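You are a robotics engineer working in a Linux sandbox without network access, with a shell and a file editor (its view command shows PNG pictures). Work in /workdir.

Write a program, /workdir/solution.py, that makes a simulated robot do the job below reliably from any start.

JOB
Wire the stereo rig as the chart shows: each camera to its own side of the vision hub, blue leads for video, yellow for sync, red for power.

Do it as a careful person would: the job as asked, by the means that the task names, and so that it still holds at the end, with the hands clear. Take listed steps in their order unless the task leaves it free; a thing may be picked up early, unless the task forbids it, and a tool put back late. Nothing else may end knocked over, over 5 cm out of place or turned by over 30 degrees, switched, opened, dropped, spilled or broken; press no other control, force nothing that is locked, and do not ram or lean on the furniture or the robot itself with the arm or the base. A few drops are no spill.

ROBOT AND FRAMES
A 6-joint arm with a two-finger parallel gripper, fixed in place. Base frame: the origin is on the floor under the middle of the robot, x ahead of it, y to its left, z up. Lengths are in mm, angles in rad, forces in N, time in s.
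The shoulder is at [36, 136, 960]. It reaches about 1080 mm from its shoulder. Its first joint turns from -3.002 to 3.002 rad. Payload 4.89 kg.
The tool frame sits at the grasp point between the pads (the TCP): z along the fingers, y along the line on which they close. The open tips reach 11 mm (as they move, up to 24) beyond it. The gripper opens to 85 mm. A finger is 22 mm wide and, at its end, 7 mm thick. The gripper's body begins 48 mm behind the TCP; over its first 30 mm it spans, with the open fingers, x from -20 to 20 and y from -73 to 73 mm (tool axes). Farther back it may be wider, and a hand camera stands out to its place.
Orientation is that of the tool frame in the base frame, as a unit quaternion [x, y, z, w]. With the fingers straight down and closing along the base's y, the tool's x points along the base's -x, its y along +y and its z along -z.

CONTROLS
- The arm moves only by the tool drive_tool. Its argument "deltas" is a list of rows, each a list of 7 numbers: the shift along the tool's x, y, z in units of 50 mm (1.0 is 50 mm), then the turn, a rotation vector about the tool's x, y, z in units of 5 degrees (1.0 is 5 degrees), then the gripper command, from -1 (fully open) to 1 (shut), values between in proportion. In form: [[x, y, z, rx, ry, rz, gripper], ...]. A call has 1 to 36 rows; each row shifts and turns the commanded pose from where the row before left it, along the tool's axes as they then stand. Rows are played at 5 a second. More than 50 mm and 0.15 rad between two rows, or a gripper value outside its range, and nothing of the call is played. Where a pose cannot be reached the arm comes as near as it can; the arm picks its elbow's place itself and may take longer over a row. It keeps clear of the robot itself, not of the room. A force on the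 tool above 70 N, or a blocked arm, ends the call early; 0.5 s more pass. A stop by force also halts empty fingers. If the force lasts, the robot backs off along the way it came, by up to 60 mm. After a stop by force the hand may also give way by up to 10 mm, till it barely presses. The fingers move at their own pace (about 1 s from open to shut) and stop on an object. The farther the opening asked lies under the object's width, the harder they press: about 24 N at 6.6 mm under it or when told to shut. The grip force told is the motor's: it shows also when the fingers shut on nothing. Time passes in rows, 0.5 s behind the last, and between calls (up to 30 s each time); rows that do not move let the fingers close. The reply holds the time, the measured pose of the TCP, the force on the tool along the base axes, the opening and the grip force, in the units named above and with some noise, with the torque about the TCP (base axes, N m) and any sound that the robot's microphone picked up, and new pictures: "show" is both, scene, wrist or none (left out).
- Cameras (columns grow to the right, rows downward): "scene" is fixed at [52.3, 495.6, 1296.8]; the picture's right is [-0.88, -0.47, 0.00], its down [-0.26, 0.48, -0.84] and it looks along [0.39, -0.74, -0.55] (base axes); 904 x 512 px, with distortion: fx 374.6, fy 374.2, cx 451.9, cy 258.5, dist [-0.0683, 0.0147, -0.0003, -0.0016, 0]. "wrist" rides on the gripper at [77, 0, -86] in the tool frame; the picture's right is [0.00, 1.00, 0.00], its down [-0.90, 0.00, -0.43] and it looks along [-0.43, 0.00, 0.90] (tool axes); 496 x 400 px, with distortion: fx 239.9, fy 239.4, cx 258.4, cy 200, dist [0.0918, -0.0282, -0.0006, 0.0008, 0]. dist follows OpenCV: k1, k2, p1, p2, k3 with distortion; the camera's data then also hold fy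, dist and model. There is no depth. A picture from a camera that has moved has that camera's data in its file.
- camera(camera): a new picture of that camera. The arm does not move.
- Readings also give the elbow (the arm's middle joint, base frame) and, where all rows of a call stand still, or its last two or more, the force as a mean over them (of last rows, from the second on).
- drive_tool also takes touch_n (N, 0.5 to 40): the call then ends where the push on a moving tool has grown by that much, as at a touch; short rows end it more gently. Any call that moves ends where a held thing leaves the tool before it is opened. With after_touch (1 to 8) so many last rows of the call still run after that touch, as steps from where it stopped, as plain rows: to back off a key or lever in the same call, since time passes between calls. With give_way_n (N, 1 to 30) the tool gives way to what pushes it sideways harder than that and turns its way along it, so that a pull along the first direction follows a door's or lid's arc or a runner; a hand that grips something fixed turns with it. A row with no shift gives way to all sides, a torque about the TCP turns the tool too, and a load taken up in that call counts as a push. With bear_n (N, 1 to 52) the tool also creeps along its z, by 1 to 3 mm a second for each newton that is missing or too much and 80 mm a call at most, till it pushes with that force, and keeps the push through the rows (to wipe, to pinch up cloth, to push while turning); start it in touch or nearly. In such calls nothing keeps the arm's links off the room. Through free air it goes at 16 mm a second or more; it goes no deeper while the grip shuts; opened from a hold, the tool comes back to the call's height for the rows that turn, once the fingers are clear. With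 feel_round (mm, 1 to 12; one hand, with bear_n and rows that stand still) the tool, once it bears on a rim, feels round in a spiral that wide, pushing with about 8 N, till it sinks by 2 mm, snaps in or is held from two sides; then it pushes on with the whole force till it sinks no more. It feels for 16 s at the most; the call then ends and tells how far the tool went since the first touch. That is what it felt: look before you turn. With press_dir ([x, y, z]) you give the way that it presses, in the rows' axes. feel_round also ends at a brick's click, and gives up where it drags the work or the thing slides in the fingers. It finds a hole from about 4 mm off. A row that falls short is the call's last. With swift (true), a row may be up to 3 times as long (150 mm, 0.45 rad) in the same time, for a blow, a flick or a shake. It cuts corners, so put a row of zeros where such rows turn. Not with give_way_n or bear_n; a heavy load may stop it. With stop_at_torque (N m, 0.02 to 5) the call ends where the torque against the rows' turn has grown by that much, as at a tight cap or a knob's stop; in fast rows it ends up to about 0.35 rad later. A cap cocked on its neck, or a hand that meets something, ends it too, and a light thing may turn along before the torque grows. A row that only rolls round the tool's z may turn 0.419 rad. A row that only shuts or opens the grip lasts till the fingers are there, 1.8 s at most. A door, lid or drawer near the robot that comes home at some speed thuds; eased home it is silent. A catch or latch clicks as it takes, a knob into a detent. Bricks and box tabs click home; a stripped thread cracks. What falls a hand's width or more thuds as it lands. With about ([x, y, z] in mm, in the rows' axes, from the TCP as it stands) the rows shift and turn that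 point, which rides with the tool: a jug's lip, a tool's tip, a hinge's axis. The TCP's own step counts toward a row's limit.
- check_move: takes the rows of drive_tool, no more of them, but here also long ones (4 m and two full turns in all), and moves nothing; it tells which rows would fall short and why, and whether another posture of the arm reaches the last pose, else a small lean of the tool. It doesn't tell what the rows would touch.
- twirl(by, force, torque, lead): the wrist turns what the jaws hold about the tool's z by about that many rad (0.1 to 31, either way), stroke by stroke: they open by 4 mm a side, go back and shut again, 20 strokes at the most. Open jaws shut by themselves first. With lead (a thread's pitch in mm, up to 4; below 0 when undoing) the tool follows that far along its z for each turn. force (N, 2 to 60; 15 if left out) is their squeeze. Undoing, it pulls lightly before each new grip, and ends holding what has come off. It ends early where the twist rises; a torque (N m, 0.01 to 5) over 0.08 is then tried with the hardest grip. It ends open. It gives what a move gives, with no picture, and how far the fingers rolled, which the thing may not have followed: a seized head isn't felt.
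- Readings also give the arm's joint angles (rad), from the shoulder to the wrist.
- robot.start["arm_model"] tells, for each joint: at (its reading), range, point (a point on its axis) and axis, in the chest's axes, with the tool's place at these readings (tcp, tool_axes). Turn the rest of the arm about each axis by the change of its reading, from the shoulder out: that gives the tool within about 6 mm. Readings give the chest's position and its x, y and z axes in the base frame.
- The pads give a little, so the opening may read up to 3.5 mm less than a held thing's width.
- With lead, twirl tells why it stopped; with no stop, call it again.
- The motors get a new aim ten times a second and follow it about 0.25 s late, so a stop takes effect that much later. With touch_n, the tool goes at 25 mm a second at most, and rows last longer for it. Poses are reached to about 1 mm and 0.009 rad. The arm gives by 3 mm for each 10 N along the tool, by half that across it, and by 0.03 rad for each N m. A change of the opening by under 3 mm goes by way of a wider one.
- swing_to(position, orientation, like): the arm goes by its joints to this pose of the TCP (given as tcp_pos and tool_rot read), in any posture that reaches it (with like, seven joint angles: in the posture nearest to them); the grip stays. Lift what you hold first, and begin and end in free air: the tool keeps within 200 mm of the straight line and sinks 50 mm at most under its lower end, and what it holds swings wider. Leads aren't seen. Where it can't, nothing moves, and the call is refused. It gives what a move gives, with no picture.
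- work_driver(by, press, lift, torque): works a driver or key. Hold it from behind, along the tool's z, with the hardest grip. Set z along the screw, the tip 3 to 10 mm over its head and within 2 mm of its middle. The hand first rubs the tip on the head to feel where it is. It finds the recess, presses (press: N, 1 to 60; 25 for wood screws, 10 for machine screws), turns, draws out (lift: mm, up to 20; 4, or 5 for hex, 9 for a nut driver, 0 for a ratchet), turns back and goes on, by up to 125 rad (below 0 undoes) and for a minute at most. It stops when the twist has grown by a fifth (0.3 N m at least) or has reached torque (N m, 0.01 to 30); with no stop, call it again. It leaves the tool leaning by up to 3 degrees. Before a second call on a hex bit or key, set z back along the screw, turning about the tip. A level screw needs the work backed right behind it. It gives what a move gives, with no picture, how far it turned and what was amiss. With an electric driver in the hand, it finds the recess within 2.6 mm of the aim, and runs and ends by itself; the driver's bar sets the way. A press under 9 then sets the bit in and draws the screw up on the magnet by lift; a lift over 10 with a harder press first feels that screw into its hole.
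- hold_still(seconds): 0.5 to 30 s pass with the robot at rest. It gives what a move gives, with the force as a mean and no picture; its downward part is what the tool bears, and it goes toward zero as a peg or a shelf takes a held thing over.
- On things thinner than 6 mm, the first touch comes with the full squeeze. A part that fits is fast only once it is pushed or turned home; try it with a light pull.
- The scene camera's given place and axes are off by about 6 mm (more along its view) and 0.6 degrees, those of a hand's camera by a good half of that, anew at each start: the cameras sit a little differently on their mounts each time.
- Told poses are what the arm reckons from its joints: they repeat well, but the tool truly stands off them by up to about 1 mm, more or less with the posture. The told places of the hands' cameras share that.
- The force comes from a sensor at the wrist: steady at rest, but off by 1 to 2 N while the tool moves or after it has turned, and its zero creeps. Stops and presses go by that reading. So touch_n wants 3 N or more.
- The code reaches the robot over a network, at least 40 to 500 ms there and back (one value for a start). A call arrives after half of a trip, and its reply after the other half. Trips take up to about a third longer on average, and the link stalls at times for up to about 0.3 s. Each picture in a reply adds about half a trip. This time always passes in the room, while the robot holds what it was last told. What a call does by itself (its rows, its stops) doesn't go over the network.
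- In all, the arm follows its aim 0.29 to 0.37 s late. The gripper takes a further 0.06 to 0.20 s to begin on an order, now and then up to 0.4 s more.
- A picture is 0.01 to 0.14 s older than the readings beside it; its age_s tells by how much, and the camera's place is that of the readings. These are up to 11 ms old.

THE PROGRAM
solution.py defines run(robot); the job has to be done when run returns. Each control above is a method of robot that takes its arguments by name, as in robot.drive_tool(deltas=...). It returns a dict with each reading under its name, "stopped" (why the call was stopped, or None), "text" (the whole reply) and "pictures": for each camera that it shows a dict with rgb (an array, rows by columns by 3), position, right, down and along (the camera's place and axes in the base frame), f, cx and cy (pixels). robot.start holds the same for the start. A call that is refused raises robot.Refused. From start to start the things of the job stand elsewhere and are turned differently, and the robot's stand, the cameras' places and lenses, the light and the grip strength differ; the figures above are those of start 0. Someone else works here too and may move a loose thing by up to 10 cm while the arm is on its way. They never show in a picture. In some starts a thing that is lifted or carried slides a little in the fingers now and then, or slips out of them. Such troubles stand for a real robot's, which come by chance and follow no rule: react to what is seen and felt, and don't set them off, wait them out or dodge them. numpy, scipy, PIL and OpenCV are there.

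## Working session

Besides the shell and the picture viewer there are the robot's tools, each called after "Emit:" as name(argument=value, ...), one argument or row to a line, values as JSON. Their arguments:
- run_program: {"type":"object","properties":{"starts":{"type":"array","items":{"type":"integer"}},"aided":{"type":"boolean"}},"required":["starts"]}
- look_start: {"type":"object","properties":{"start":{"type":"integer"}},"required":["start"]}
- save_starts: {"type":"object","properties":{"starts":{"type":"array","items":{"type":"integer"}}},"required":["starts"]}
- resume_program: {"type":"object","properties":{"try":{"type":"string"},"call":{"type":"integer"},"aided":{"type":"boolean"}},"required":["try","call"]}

Start 0 reads:
t: 0.0
tcp_pos: [400.6, 197.4, 1052.7]
tool_rot: [0.0, 1.0, 0.0, 0.0]
contact_force: [0.0, 0.0, 0.0]
ft_torque: [0.0, 0.0, 0.0]
finger_gap: 85.2
finger_force: 0.1
joint angles: [0.178, -0.274, 0.0, 2.035, 1.763, 1.571, 0.176]
elbow: [-54.0, -12.8, 1369.1]
chest position: [0.0, 0.3, 960.0]
chest axes: [[1.0, 0.0, 0.0], [0.0, 1.0, 0.0], [0.0, 0.0, 1.0]]
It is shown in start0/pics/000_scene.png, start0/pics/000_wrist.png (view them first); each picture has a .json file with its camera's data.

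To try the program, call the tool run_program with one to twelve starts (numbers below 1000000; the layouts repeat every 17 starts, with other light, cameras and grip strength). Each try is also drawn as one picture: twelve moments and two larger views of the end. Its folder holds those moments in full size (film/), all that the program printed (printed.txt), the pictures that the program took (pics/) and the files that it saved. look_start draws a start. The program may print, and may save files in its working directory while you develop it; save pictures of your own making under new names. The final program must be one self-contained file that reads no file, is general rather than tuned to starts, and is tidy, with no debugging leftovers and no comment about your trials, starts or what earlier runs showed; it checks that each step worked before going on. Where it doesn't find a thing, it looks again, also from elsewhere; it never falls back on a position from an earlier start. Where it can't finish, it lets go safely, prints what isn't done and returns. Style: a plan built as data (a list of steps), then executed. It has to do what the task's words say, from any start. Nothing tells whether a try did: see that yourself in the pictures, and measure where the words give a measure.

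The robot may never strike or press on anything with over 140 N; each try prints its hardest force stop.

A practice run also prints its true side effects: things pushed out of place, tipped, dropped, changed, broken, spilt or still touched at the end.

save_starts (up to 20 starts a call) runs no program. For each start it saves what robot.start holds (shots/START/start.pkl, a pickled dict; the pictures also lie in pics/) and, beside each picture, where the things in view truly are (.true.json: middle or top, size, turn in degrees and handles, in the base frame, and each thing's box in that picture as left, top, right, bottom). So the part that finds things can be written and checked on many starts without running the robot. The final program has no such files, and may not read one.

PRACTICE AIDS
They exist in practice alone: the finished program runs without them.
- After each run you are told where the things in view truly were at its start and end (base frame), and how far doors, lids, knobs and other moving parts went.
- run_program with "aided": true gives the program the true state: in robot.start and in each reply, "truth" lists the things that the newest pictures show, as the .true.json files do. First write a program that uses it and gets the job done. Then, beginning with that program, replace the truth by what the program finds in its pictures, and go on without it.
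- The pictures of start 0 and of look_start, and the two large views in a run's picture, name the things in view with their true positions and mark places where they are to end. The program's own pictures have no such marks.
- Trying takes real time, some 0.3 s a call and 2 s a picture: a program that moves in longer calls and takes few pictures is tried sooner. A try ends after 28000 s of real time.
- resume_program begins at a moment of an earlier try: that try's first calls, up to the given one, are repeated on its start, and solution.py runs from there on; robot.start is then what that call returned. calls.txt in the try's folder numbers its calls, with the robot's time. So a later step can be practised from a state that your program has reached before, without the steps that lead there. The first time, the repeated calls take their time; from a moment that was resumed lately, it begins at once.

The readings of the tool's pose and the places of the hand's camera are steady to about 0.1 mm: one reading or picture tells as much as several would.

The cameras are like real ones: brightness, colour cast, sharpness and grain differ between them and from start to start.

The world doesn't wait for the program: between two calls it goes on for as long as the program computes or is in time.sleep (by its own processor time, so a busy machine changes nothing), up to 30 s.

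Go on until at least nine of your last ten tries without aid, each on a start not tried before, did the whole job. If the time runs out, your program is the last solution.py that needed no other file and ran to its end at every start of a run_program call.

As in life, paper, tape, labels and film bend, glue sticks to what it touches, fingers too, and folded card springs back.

```bash
cd /workdir; ls -laR . | head -50; cat start0/pics/*.json; nproc; free -g; python3 -c "import cv2, scipy, numpy; print(cv2.__version__, scipy.__version__, numpy.__version__)"
```

```text
.:
total 16
drwxr-xr-x  4 agent agent 4096 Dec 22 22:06 .
drwxr-xr-x 22 root  root  4096 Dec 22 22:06 ..
drwxr-xr-x  2 agent agent 4096 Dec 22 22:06 pics
drwxr-xr-x  3 agent agent 4096 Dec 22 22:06 start0

./pics:
total 8
drwxr-xr-x 2 agent agent 4096 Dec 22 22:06 .
drwxr-xr-x 4 agent agent 4096 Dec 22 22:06 ..

./start0:
total 12
drwxr-xr-x 3 agent agent 4096 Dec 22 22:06 .
drwxr-xr-x 4 agent agent 4096 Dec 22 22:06 ..
drwxr-xr-x 2 agent agent 4096 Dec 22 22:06 pics

./start0/pics:
total 868
drwxr-xr-x 2 agent agent   4096 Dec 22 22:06 .
drwxr-xr-x 3 agent agent   4096 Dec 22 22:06 ..
-rw-r--r-- 1 agent agent    276 Jan  1  1970 000_scene.json
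-rw-r--r-- 1 agent agent 578207 Jan  1  1970 000_scene.png
-rw-r--r-- 1 agent agent    271 Jan  1  1970 000_wrist.json
-rw-r--r-- 1 agent agent 287644 Jan  1  1970 000_wrist.png
{"position": [52.3, 495.6, 1296.8], "right": [-0.8825, -0.4704, 0.0], "down": [-0.2568, 0.4817, -0.8379], "along": [0.3941, -0.7394, -0.5459], "f": 374.6, "cx": 451.9, "cy": 258.5, "fy": 374.2, "dist": [-0.0683, 0.0147, -0.0003, -0.0016, 0], "model": "radial", "age_s": 0.049}{"position": [323.2, 196.9, 1139.5], "right": [-0.0007, 1.0, -0.0003], "down": [0.9033, 0.0008, 0.429], "along": [0.429, 0.0001, -0.9033], "f": 239.9, "cx": 258.4, "cy": 200.0, "fy": 239.4, "dist": [0.0918, -0.0282, -0.0006, 0.0008, 0], "model": "radial", "age_s": 0.051}2
               total        used        free      shared  buff/cache   available
Mem:               3           0           3           0           0           3
Swap:              0           0           0
4.12.0 1.16.1 2.3.5
```

View /workdir/start0/pics/000_scene.png

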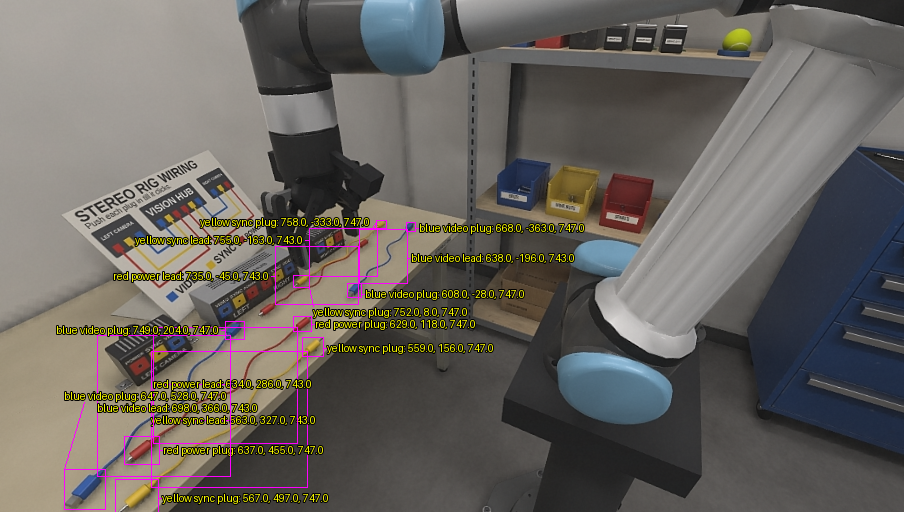

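View /workdir/start0/pics/000_wrist.png

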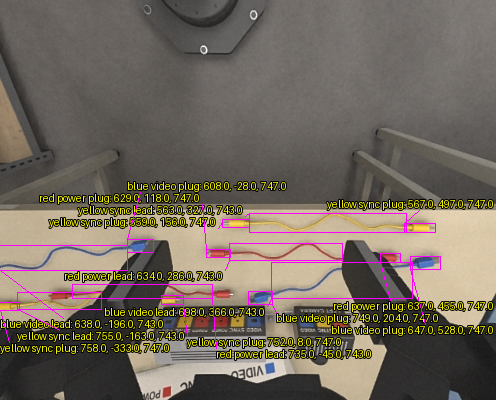

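Emit:
save_starts(
  starts=[0,1,2,3,4,5,6,7,8,9,10,11,12,13,14,15,16],
)

```text
shots/0: start.pkl, pics/000_scene.true.json, pics/000_wrist.true.json
shots/1: start.pkl, pics/000_scene.true.json, pics/000_wrist.true.json
shots/2: start.pkl, pics/000_scene.true.json, pics/000_wrist.true.json
shots/3: start.pkl, pics/000_scene.true.json, pics/000_wrist.true.json
shots/4: start.pkl, pics/000_scene.true.json, pics/000_wrist.true.json
shots/5: start.pkl, pics/000_scene.true.json, pics/000_wrist.true.json
shots/6: start.pkl, pics/000_scene.true.json, pics/000_wrist.true.json
shots/7: start.pkl, pics/000_scene.true.json, pics/000_wrist.true.json
shots/8: start.pkl, pics/000_scene.true.json, pics/000_wrist.true.json
shots/9: start.pkl, pics/000_scene.true.json, pics/000_wrist.true.json
shots/10: start.pkl, pics/000_scene.true.json, pics/000_wrist.true.json
shots/11: start.pkl, pics/000_scene.true.json, pics/000_wrist.true.json
shots/12: start.pkl, pics/000_scene.true.json, pics/000_wrist.true.json
shots/13: start.pkl, pics/000_scene.true.json, pics/000_wrist.true.json
shots/14: start.pkl, pics/000_scene.true.json, pics/000_wrist.true.json
shots/15: start.pkl, pics/000_scene.true.json, pics/000_wrist.true.json
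shots/16: start.pkl, pics/000_scene.true.json, pics/000_wrist.true.json
```

```bash
cd /workdir; ls -R shots/0; cat shots/0/pics/000_scene.true.json; echo; python3 -c "
import pickle
d=pickle.load(open('shots/0/start.pkl','rb'))
for k,v in d.items():
    if k!='pictures': print(k,':',v)
for c,p in d['pictures'].items():
    print(c,{k:v for k,v in p.items() if k!='rgb'})
"; pip list 2>/dev/null; which gcc g++ cc
```

```text
shots/0:
pics
start.pkl

shots/0/pics:
000_scene.json
000_scene.png
000_scene.true.json
000_wrist.json
000_wrist.png
000_wrist.true.json
{"time_s": 0.0, "things": [{"name": "yellow sync lead", "centre": [563.0, 327.0, 743.0], "corners": [[567.0, 473.0, 747.0], [560.0, 180.0, 747.0], [560.0, 180.0, 747.0], [567.0, 473.0, 747.0]], "top_z": 748.0, "box": [151, 351, 307, 487]}, {"name": "yellow sync plug", "centre": [559.0, 156.0, 747.0], "size": [15.0, 15.0, 52.0], "yaw": 179.0, "tilt": 90, "foot_top_z": [740.0, 755.0], "box": [302, 337, 323, 356]}, {"name": "yellow sync plug", "centre": [567.0, 497.0, 747.0], "size": [15.0, 15.0, 52.0], "yaw": -1.0, "tilt": 90, "foot_top_z": [740.0, 755.0], "box": [115, 479, 158, 516]}, {"name": "red power lead", "centre": [634.0, 286.0, 743.0], "corners": [[637.0, 433.0, 747.0], [630.0, 140.0, 747.0], [630.0, 140.0, 747.0], [637.0, 433.0, 747.0]], "top_z": 748.0, "box": [153, 327, 297, 443]}, {"name": "red power plug", "centre": [629.0, 118.0, 747.0], "size": [15.0, 15.0, 48.0], "yaw": 179.0, "tilt": 90, "foot_top_z": [740.0, 755.0], "box": [293, 316, 311, 331]}, {"name": "red power plug", "centre": [637.0, 455.0, 747.0], "size": [15.0, 15.0, 48.0], "yaw": -1.0, "tilt": 90, "foot_top_z": [740.0, 755.0], "box": [124, 436, 159, 464]}, {"name": "blue video lead", "centre": [698.0, 366.0, 743.0], "corners": [[654.0, 506.0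, 747.0], [742.0, 226.0, 747.0], [742.0, 226.0, 747.0], [654.0, 506.0, 747.0]], "top_z": 748.0, "box": [97, 335, 230, 476]}, {"name": "blue video plug", "centre": [749.0, 204.0, 747.0], "size": [16.0, 15.0, 51.0], "yaw": -163.0, "tilt": 90, "foot_top_z": [740.0, 755.0], "box": [225, 321, 244, 339]}, {"name": "blue video plug", "centre": [647.0, 528.0, 747.0], "size": [16.0, 15.0, 51.0], "yaw": 17.0, "tilt": 90, "foot_top_z": [740.0, 755.0], "box": [64, 469, 105, 509]}, {"name": "blue video lead", "centre": [638.0, -196.0, 743.0], "corners": [[612.0, -52.0, 747.0], [664.0, -340.0, 747.0], [664.0, -340.0, 747.0], [612.0, -52.0, 747.0]], "top_z": 748.0, "box": [359, 229, 407, 283]}, {"name": "blue video plug", "centre": [608.0, -28.0, 747.0], "size": [16.0, 15.0, 51.0], "yaw": 10.0, "tilt": 90, "foot_top_z": [740.0, 755.0], "box": [347, 283, 361, 297]}, {"name": "blue video plug", "centre": [668.0, -363.0, 747.0], "size": [16.0, 15.0, 51.0], "yaw": -170.0, "tilt": 90, "foot_top_z": [740.0, 755.0], "box": [406, 222, 415, 231]}, {"name": "yellow sync lead", "centre": [755.0, -163.0, 743.0], "corners": [[752.0, -16.0, 747.0], [757.0, -309.0, 747.0], [757.0, -309.0, 747.0], [752.0, -16.0, 747.0]], "top_z": 748.0, "box": [309, 228, 377, 276]}, {"name": "yellow sync plug", "centre": [752.0, 8.0, 747.0], "size": [15.0, 15.0, 52.0], "yaw": 1.0, "tilt": 90, "foot_top_z": [740.0, 755.0], "box": [293, 275, 309, 287]}, {"name": "yellow sync plug", "centre": [758.0, -333.0, 747.0], "size": [15.0, 15.0, 52.0], "yaw": -179.0, "tilt": 90, "foot_top_z": [740.0, 755.0], "box": [376, 220, 386, 228]}, {"name": "red power lead", "centre": [735.0, -45.0, 743.0], "corners": [[738.0, 101.0, 747.0], [732.0, -192.0, 747.0], [732.0, -192.0, 747.0], [738.0, 101.0, 747.0]], "top_z": 748.0, "box": [275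, 246, 358, 304]}]}
stopped : None
text : t: 0.0
tcp_pos: [400.6, 197.4, 1052.7]
tool_rot: [0.0, 1.0, 0.0, 0.0]
contact_force: [0.0, 0.0, 0.0]
ft_torque: [0.0, 0.0, 0.0]
finger_gap: 85.2
finger_force: 0.1
joint angles: [0.178, -0.274, 0.0, 2.035, 1.763, 1.571, 0.176]
elbow: [-54.0, -12.8, 1369.1]
chest position: [0.0, 0.3, 960.0]
chest axes: [[1.0, 0.0, 0.0], [0.0, 1.0, 0.0], [0.0, 0.0, 1.0]]
t : 0.0
tcp_pos : [400.6, 197.4, 1052.7]
tool_rot : [0.0, 1.0, 0.0, 0.0]
contact_force : [0.0, 0.0, 0.0]
ft_torque : [0.0, 0.0, 0.0]
finger_gap : 85.2
finger_force : 0.1
joint angles : [0.178, -0.274, 0.0, 2.035, 1.763, 1.571, 0.176]
elbow : [-54.0, -12.8, 1369.1]
chest position : [0.0, 0.3, 960.0]
chest axes : [[1.0, 0.0, 0.0], [0.0, 1.0, 0.0], [0.0, 0.0, 1.0]]
arm_model : {'at': [0.1775, -0.27332, 0.0, 2.03575, 1.76226, 1.57062, 0.17698], 'range': [[-2.96706, 2.96706], [-1.65806, 1.95477], [0.0, 0.0], [0.03491, 2.86234], [-1.15192, 4.76475], [-2.96706, 2.96706], [-3.05433, 3.05433]], 'point': [[60.0, 0.0, 0.0], [35.6, 135.8, 0.0], [35.6, 135.8, 0.0], [-54.2, -13.4, 409.2], [324.6, 54.6, 334.6], [302.2, 179.6, 334.6], [400.6, 197.3, 234.6]], 'axis': [[0.0, 0.0, 1.0], [-0.1765, 0.9843, 0.0], [0.0, 0.0, 0.0], [-0.1765, 0.9843, 0.0], [0.1765, -0.9843, 0.0], [-0.9843, -0.1765, 0.0], [-0.0001, 0.0002, -1.0]], 'slides': [False, False, False, False, False, False, False], 'tcp': [400.6, 197.3, 92.5], 'tool_axes': [[-1.0, -0.0004, 0.0001], [-0.0004, 1.0, 0.0002], [-0.0001, 0.0002, -1.0]]}
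scene {'position': array([  52.3,  495.6, 1296.8]), 'right': array([-0.8825, -0.4704,  0.    ]), 'down': array([-0.2568,  0.4817, -0.8379]), 'along': array([ 0.3941, -0.7394, -0.5459]), 'f': 374.6, 'cx': 451.9, 'cy': 258.5, 'fy': 374.2, 'dist': array([-0.0683,  0.0147, -0.0003, -0.0016,  0.    ]), 'model': 'radial', 'age_s': 0.049}
wrist {'position': array([ 323.2,  196.9, 1139.5]), 'right': array([-7.e-04,  1.e+00, -3.e-04]), 'down': array([9.033e-01, 8.000e-04, 4.290e-01]), 'along': array([ 4.290e-01,  1.000e-04, -9.033e-01]), 'f': 239.9, 'cx': 258.4, 'cy': 200.0, 'fy': 239.4, 'dist': array([ 0.0918, -0.0282, -0.0006,  0.0008,  0.    ]), 'model': 'radial', 'age_s': 0.051}which: no gcc in (/usr/local/sbin:/usr/local/bin:/usr/sbin:/usr/bin:/sbin:/bin)
which: no g++ in (/usr/local/sbin:/usr/local/bin:/usr/sbin:/usr/bin:/sbin:/bin)
which: no cc in (/usr/local/sbin:/usr/local/bin:/usr/sbin:/usr/bin:/sbin:/bin)
```

View /workdir/shots/0/pics/000_scene.png

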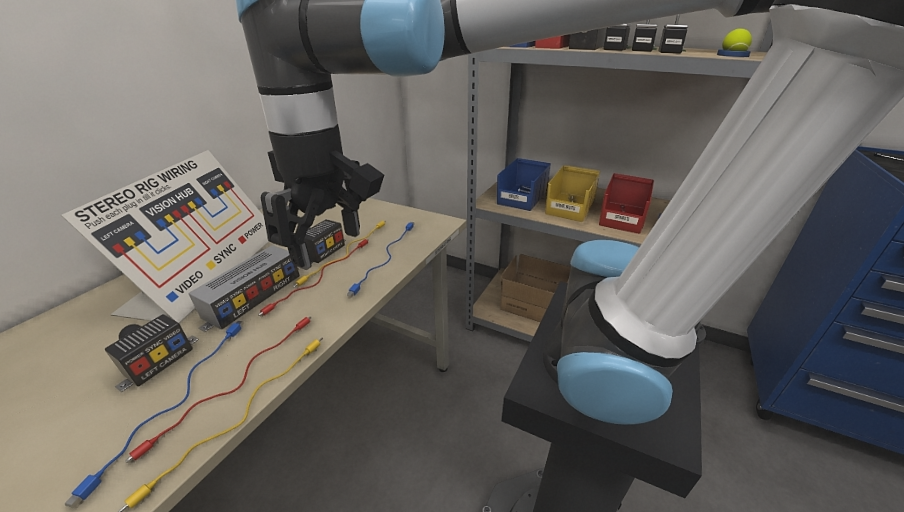

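```bash
cd /workdir; mkdir -p dev; cat > dev/mont.py <<'E'
import pickle,cv2,numpy as np
ims=[];ws=[]
for s in range(17):
    d=pickle.load(open(f'shots/{s}/start.pkl','rb'))
    p=d['pictures']
    print(s,d['tcp_pos'],d['chest position'],d['joint angles'],p['scene']['position'],p['scene']['along'],p['scene']['f'],p['scene']['rgb'].shape,p['wrist']['rgb'].shape,p['wrist']['f'],np.round(p['wrist']['position']-d['tcp_pos'],1),p['wrist']['along'])
    im=cv2.resize(p['scene']['rgb'][:,:,::-1],(904,512)).copy();cv2.putText(im,str(s),(10,30),0,1,(0,0,255),2);ims.append(im)
    ws.append(cv2.resize(p['wrist']['rgb'][:,:,::-1],(496,400)))
for k in range(3):
    l=ims[k*6:k*6+6]
    while len(l)<6:l.append(l[0]*0)
    cv2.imwrite(f'dev/m{k}.png',np.vstack([np.hstack(l[i:i+2]) for i in (0,2,4)]))
cv2.imwrite('dev/mw.png',np.vstack([np.hstack(ws[i:i+4]) for i in (1,5,9,13)]))
im=ims[0][130:512,40:440]
cv2.imwrite('dev/z.png',cv2.resize(im,None,fx=3.5,fy=3.5,interpolation=cv2.INTER_CUBIC))
E
python3 dev/mont.py
```

```text
0 [400.6, 197.4, 1052.7] [0.0, 0.3, 960.0] [0.178, -0.274, 0.0, 2.035, 1.763, 1.571, 0.176] [  52.3  495.6 1296.8] [ 0.3941 -0.7394 -0.5459] 374.6 (512, 904, 3) (400, 496, 3) 239.9 [-77.4  -0.5  86.8] [ 4.290e-01  1.000e-04 -9.033e-01]
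1 [320.6, 361.0, 1055.5] [-0.1, 0.2, 959.8] [0.641, -0.138, 0.0, 1.923, 1.784, 1.571, 0.641] [  53.2 -496.9 1296.2] [ 0.54    0.5369 -0.6482] 378.1 (512, 904, 3) (400, 496, 3) 239.9 [-76.6   0.2  87. ] [ 4.288e-01 -1.000e-04 -9.034e-01]
2 [502.5, 250.1, 1084.8] [-0.2, -0.1, 960.0] [0.248, 0.005, 0.0, 1.714, 1.721, 1.571, 0.248] [  55.4 -499.6 1297.7] [ 0.9149  0.0762 -0.3965] 304.4 (512, 904, 3) (400, 496, 3) 239.9 [-76.8  -0.6  87.3] [ 0.4312  0.0014 -0.9022]
3 [535.1, -253.2, 1111.2] [0.0, 0.0, 959.9] [-0.742, 0.072, 0.0, 1.576, 1.649, 1.573, -0.742] [ 223.5  496.3 1297.2] [ 0.5875 -0.6442 -0.4897] 364.3 (512, 904, 3) (400, 496, 3) 239.9 [-76.2  -0.3  87.2] [ 4.299e-01  2.000e-04 -9.029e-01]
4 [551.9, -97.6, 1092.1] [0.1, 0.0, 960.0] [-0.466, -0.012, 0.0, 1.714, 1.7, 1.571, -0.466] [ 224.4  498.8 1456.4] [ 0.7608 -0.2018 -0.6169] 385.6 (512, 904, 3) (400, 496, 3) 239.9 [-76.8   0.   85.5] [ 0.4304  0.0015 -0.9026]
5 [-33.6, 578.5, 1008.4] [-0.1, 0.1, 959.9] [1.501, 0.234, 0.0, 1.656, 1.888, 1.571, 1.501] [ 218.5 -644.5 1458.9] [-0.2666  0.9466 -0.1812] 359.0 (512, 904, 3) (400, 496, 3) 239.9 [-76.4   0.5  87.5] [ 0.4286 -0.0022 -0.9036]
6 [387.2, 234.0, 1041.8] [-0.2, -0.0, 960.1] [0.281, -0.244, 0.0, 2.044, 1.799, 1.571, 0.281] [  53.5  502.1 1455.8] [ 0.5912  0.3513 -0.726 ] 337.0 (512, 904, 3) (400, 496, 3) 239.9 [-77.2   0.7  87.2] [ 0.4295  0.0014 -0.9031]
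7 [492.8, 226.4, 1040.6] [-0.1, 0.0, 959.7] [0.204, -0.021, 0.0, 1.855, 1.836, 1.571, 0.204] [  55.4 -648.4 1298.6] [ 0.9272  0.2759 -0.2533] 407.3 (512, 904, 3) (400, 496, 3) 239.9 [-77.1  -0.7  87.1] [ 0.4303 -0.0016 -0.9027]
8 [456.4, -151.1, 1028.3] [-0.1, 0.2, 960.2] [-0.686, -0.176, 0.0, 2.026, 1.85, 1.571, -0.686] [  55.3  648.1 1298.5] [ 0.9087 -0.3239 -0.2634] 410.7 (512, 904, 3) (400, 496, 3) 239.9 [-76.   -0.1  87.4] [ 4.294e-01 -4.000e-04 -9.031e-01]
9 [506.7, -136.3, 1038.8] [-0.0, -0.1, 959.9] [-0.586, -0.072, 0.0, 1.909, 1.836, 1.571, -0.588] [  54.9  497.7 1297.8] [ 0.8373 -0.3994 -0.3733] 412.8 (512, 904, 3) (400, 496, 3) 239.9 [-77.3   0.6  87.6] [ 4.300e-01  8.000e-04 -9.028e-01]
10 [557.9, 130.1, 1102.7] [-0.2, 0.1, 959.9] [-0.009, 0.016, 0.0, 1.658, 1.674, 1.569, -0.009] [ 224.4 -498.6 1456.4] [ 0.7477  0.2298 -0.623 ] 346.4 (512, 904, 3) (400, 496, 3) 239.9 [-76.   -0.2  87.4] [ 0.4302  0.0011 -0.9027]
11 [465.3, -171.7, 1019.6] [0.0, -0.3, 960.0] [-0.71, -0.127, 0.0, 2.009, 1.883, 1.571, -0.71] [  54.9  498.5 1297.2] [ 0.8359 -0.2661 -0.4802] 414.3 (512, 904, 3) (400, 496, 3) 239.9 [-76.9  -0.8  87.1] [ 0.4297  0.     -0.903 ]
12 [499.9, 46.4, 1109.2] [-0.1, -0.1, 960.1] [-0.204, -0.164, 0.0, 1.808, 1.644, 1.571, -0.204] [ 222.5  497.  1455.7] [ 0.4326 -0.5077 -0.7451] 414.3 (512, 904, 3) (400, 496, 3) 239.9 [-77.1  -0.7  87. ] [ 0.4318  0.     -0.9019]
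13 [560.3, 28.2, 1027.8] [-0.1, -0.1, 960.0] [-0.215, 0.019, 0.0, 1.85, 1.869, 1.569, -0.215] [  50.7 -495.5 1296.4] [ 0.1153  0.7775 -0.6183] 304.3 (512, 904, 3) (400, 496, 3) 239.9 [-77.3  -0.7  86.8] [ 4.304e-01  7.000e-04 -9.026e-01]
14 [518.4, 173.6, 1035.8] [-0.1, 0.1, 960.1] [0.086, -0.012, 0.0, 1.861, 1.848, 1.571, 0.086] [  53.4  647.3 1296.1] [ 0.588  -0.4595 -0.6657] 395.4 (512, 904, 3) (400, 496, 3) 239.9 [-76.6  -0.4  86.8] [ 4.314e-01 -7.000e-04 -9.022e-01]
15 [404.8, 236.9, 1009.9] [-0.1, -0.0, 960.0] [0.276, -0.176, 0.0, 2.075, 1.899, 1.571, 0.276] [ 224.5 -497.5 1297.2] [ 0.7707  0.4246 -0.4751] 405.2 (512, 904, 3) (400, 496, 3) 239.9 [-76.9  -0.8  87.2] [ 4.297e-01  1.000e-04 -9.030e-01]
16 [424.9, 216.7, 1098.1] [-0.0, 0.0, 960.1] [0.213, -0.209, 0.0, 1.873, 1.667, 1.567, 0.22] [  53.1  498.9 1455.1] [ 0.5221 -0.1867 -0.8322] 405.4 (512, 904, 3) (400, 496, 3) 239.9 [-76.4  -0.4  87.2] [ 0.4334 -0.     -0.9012]
```

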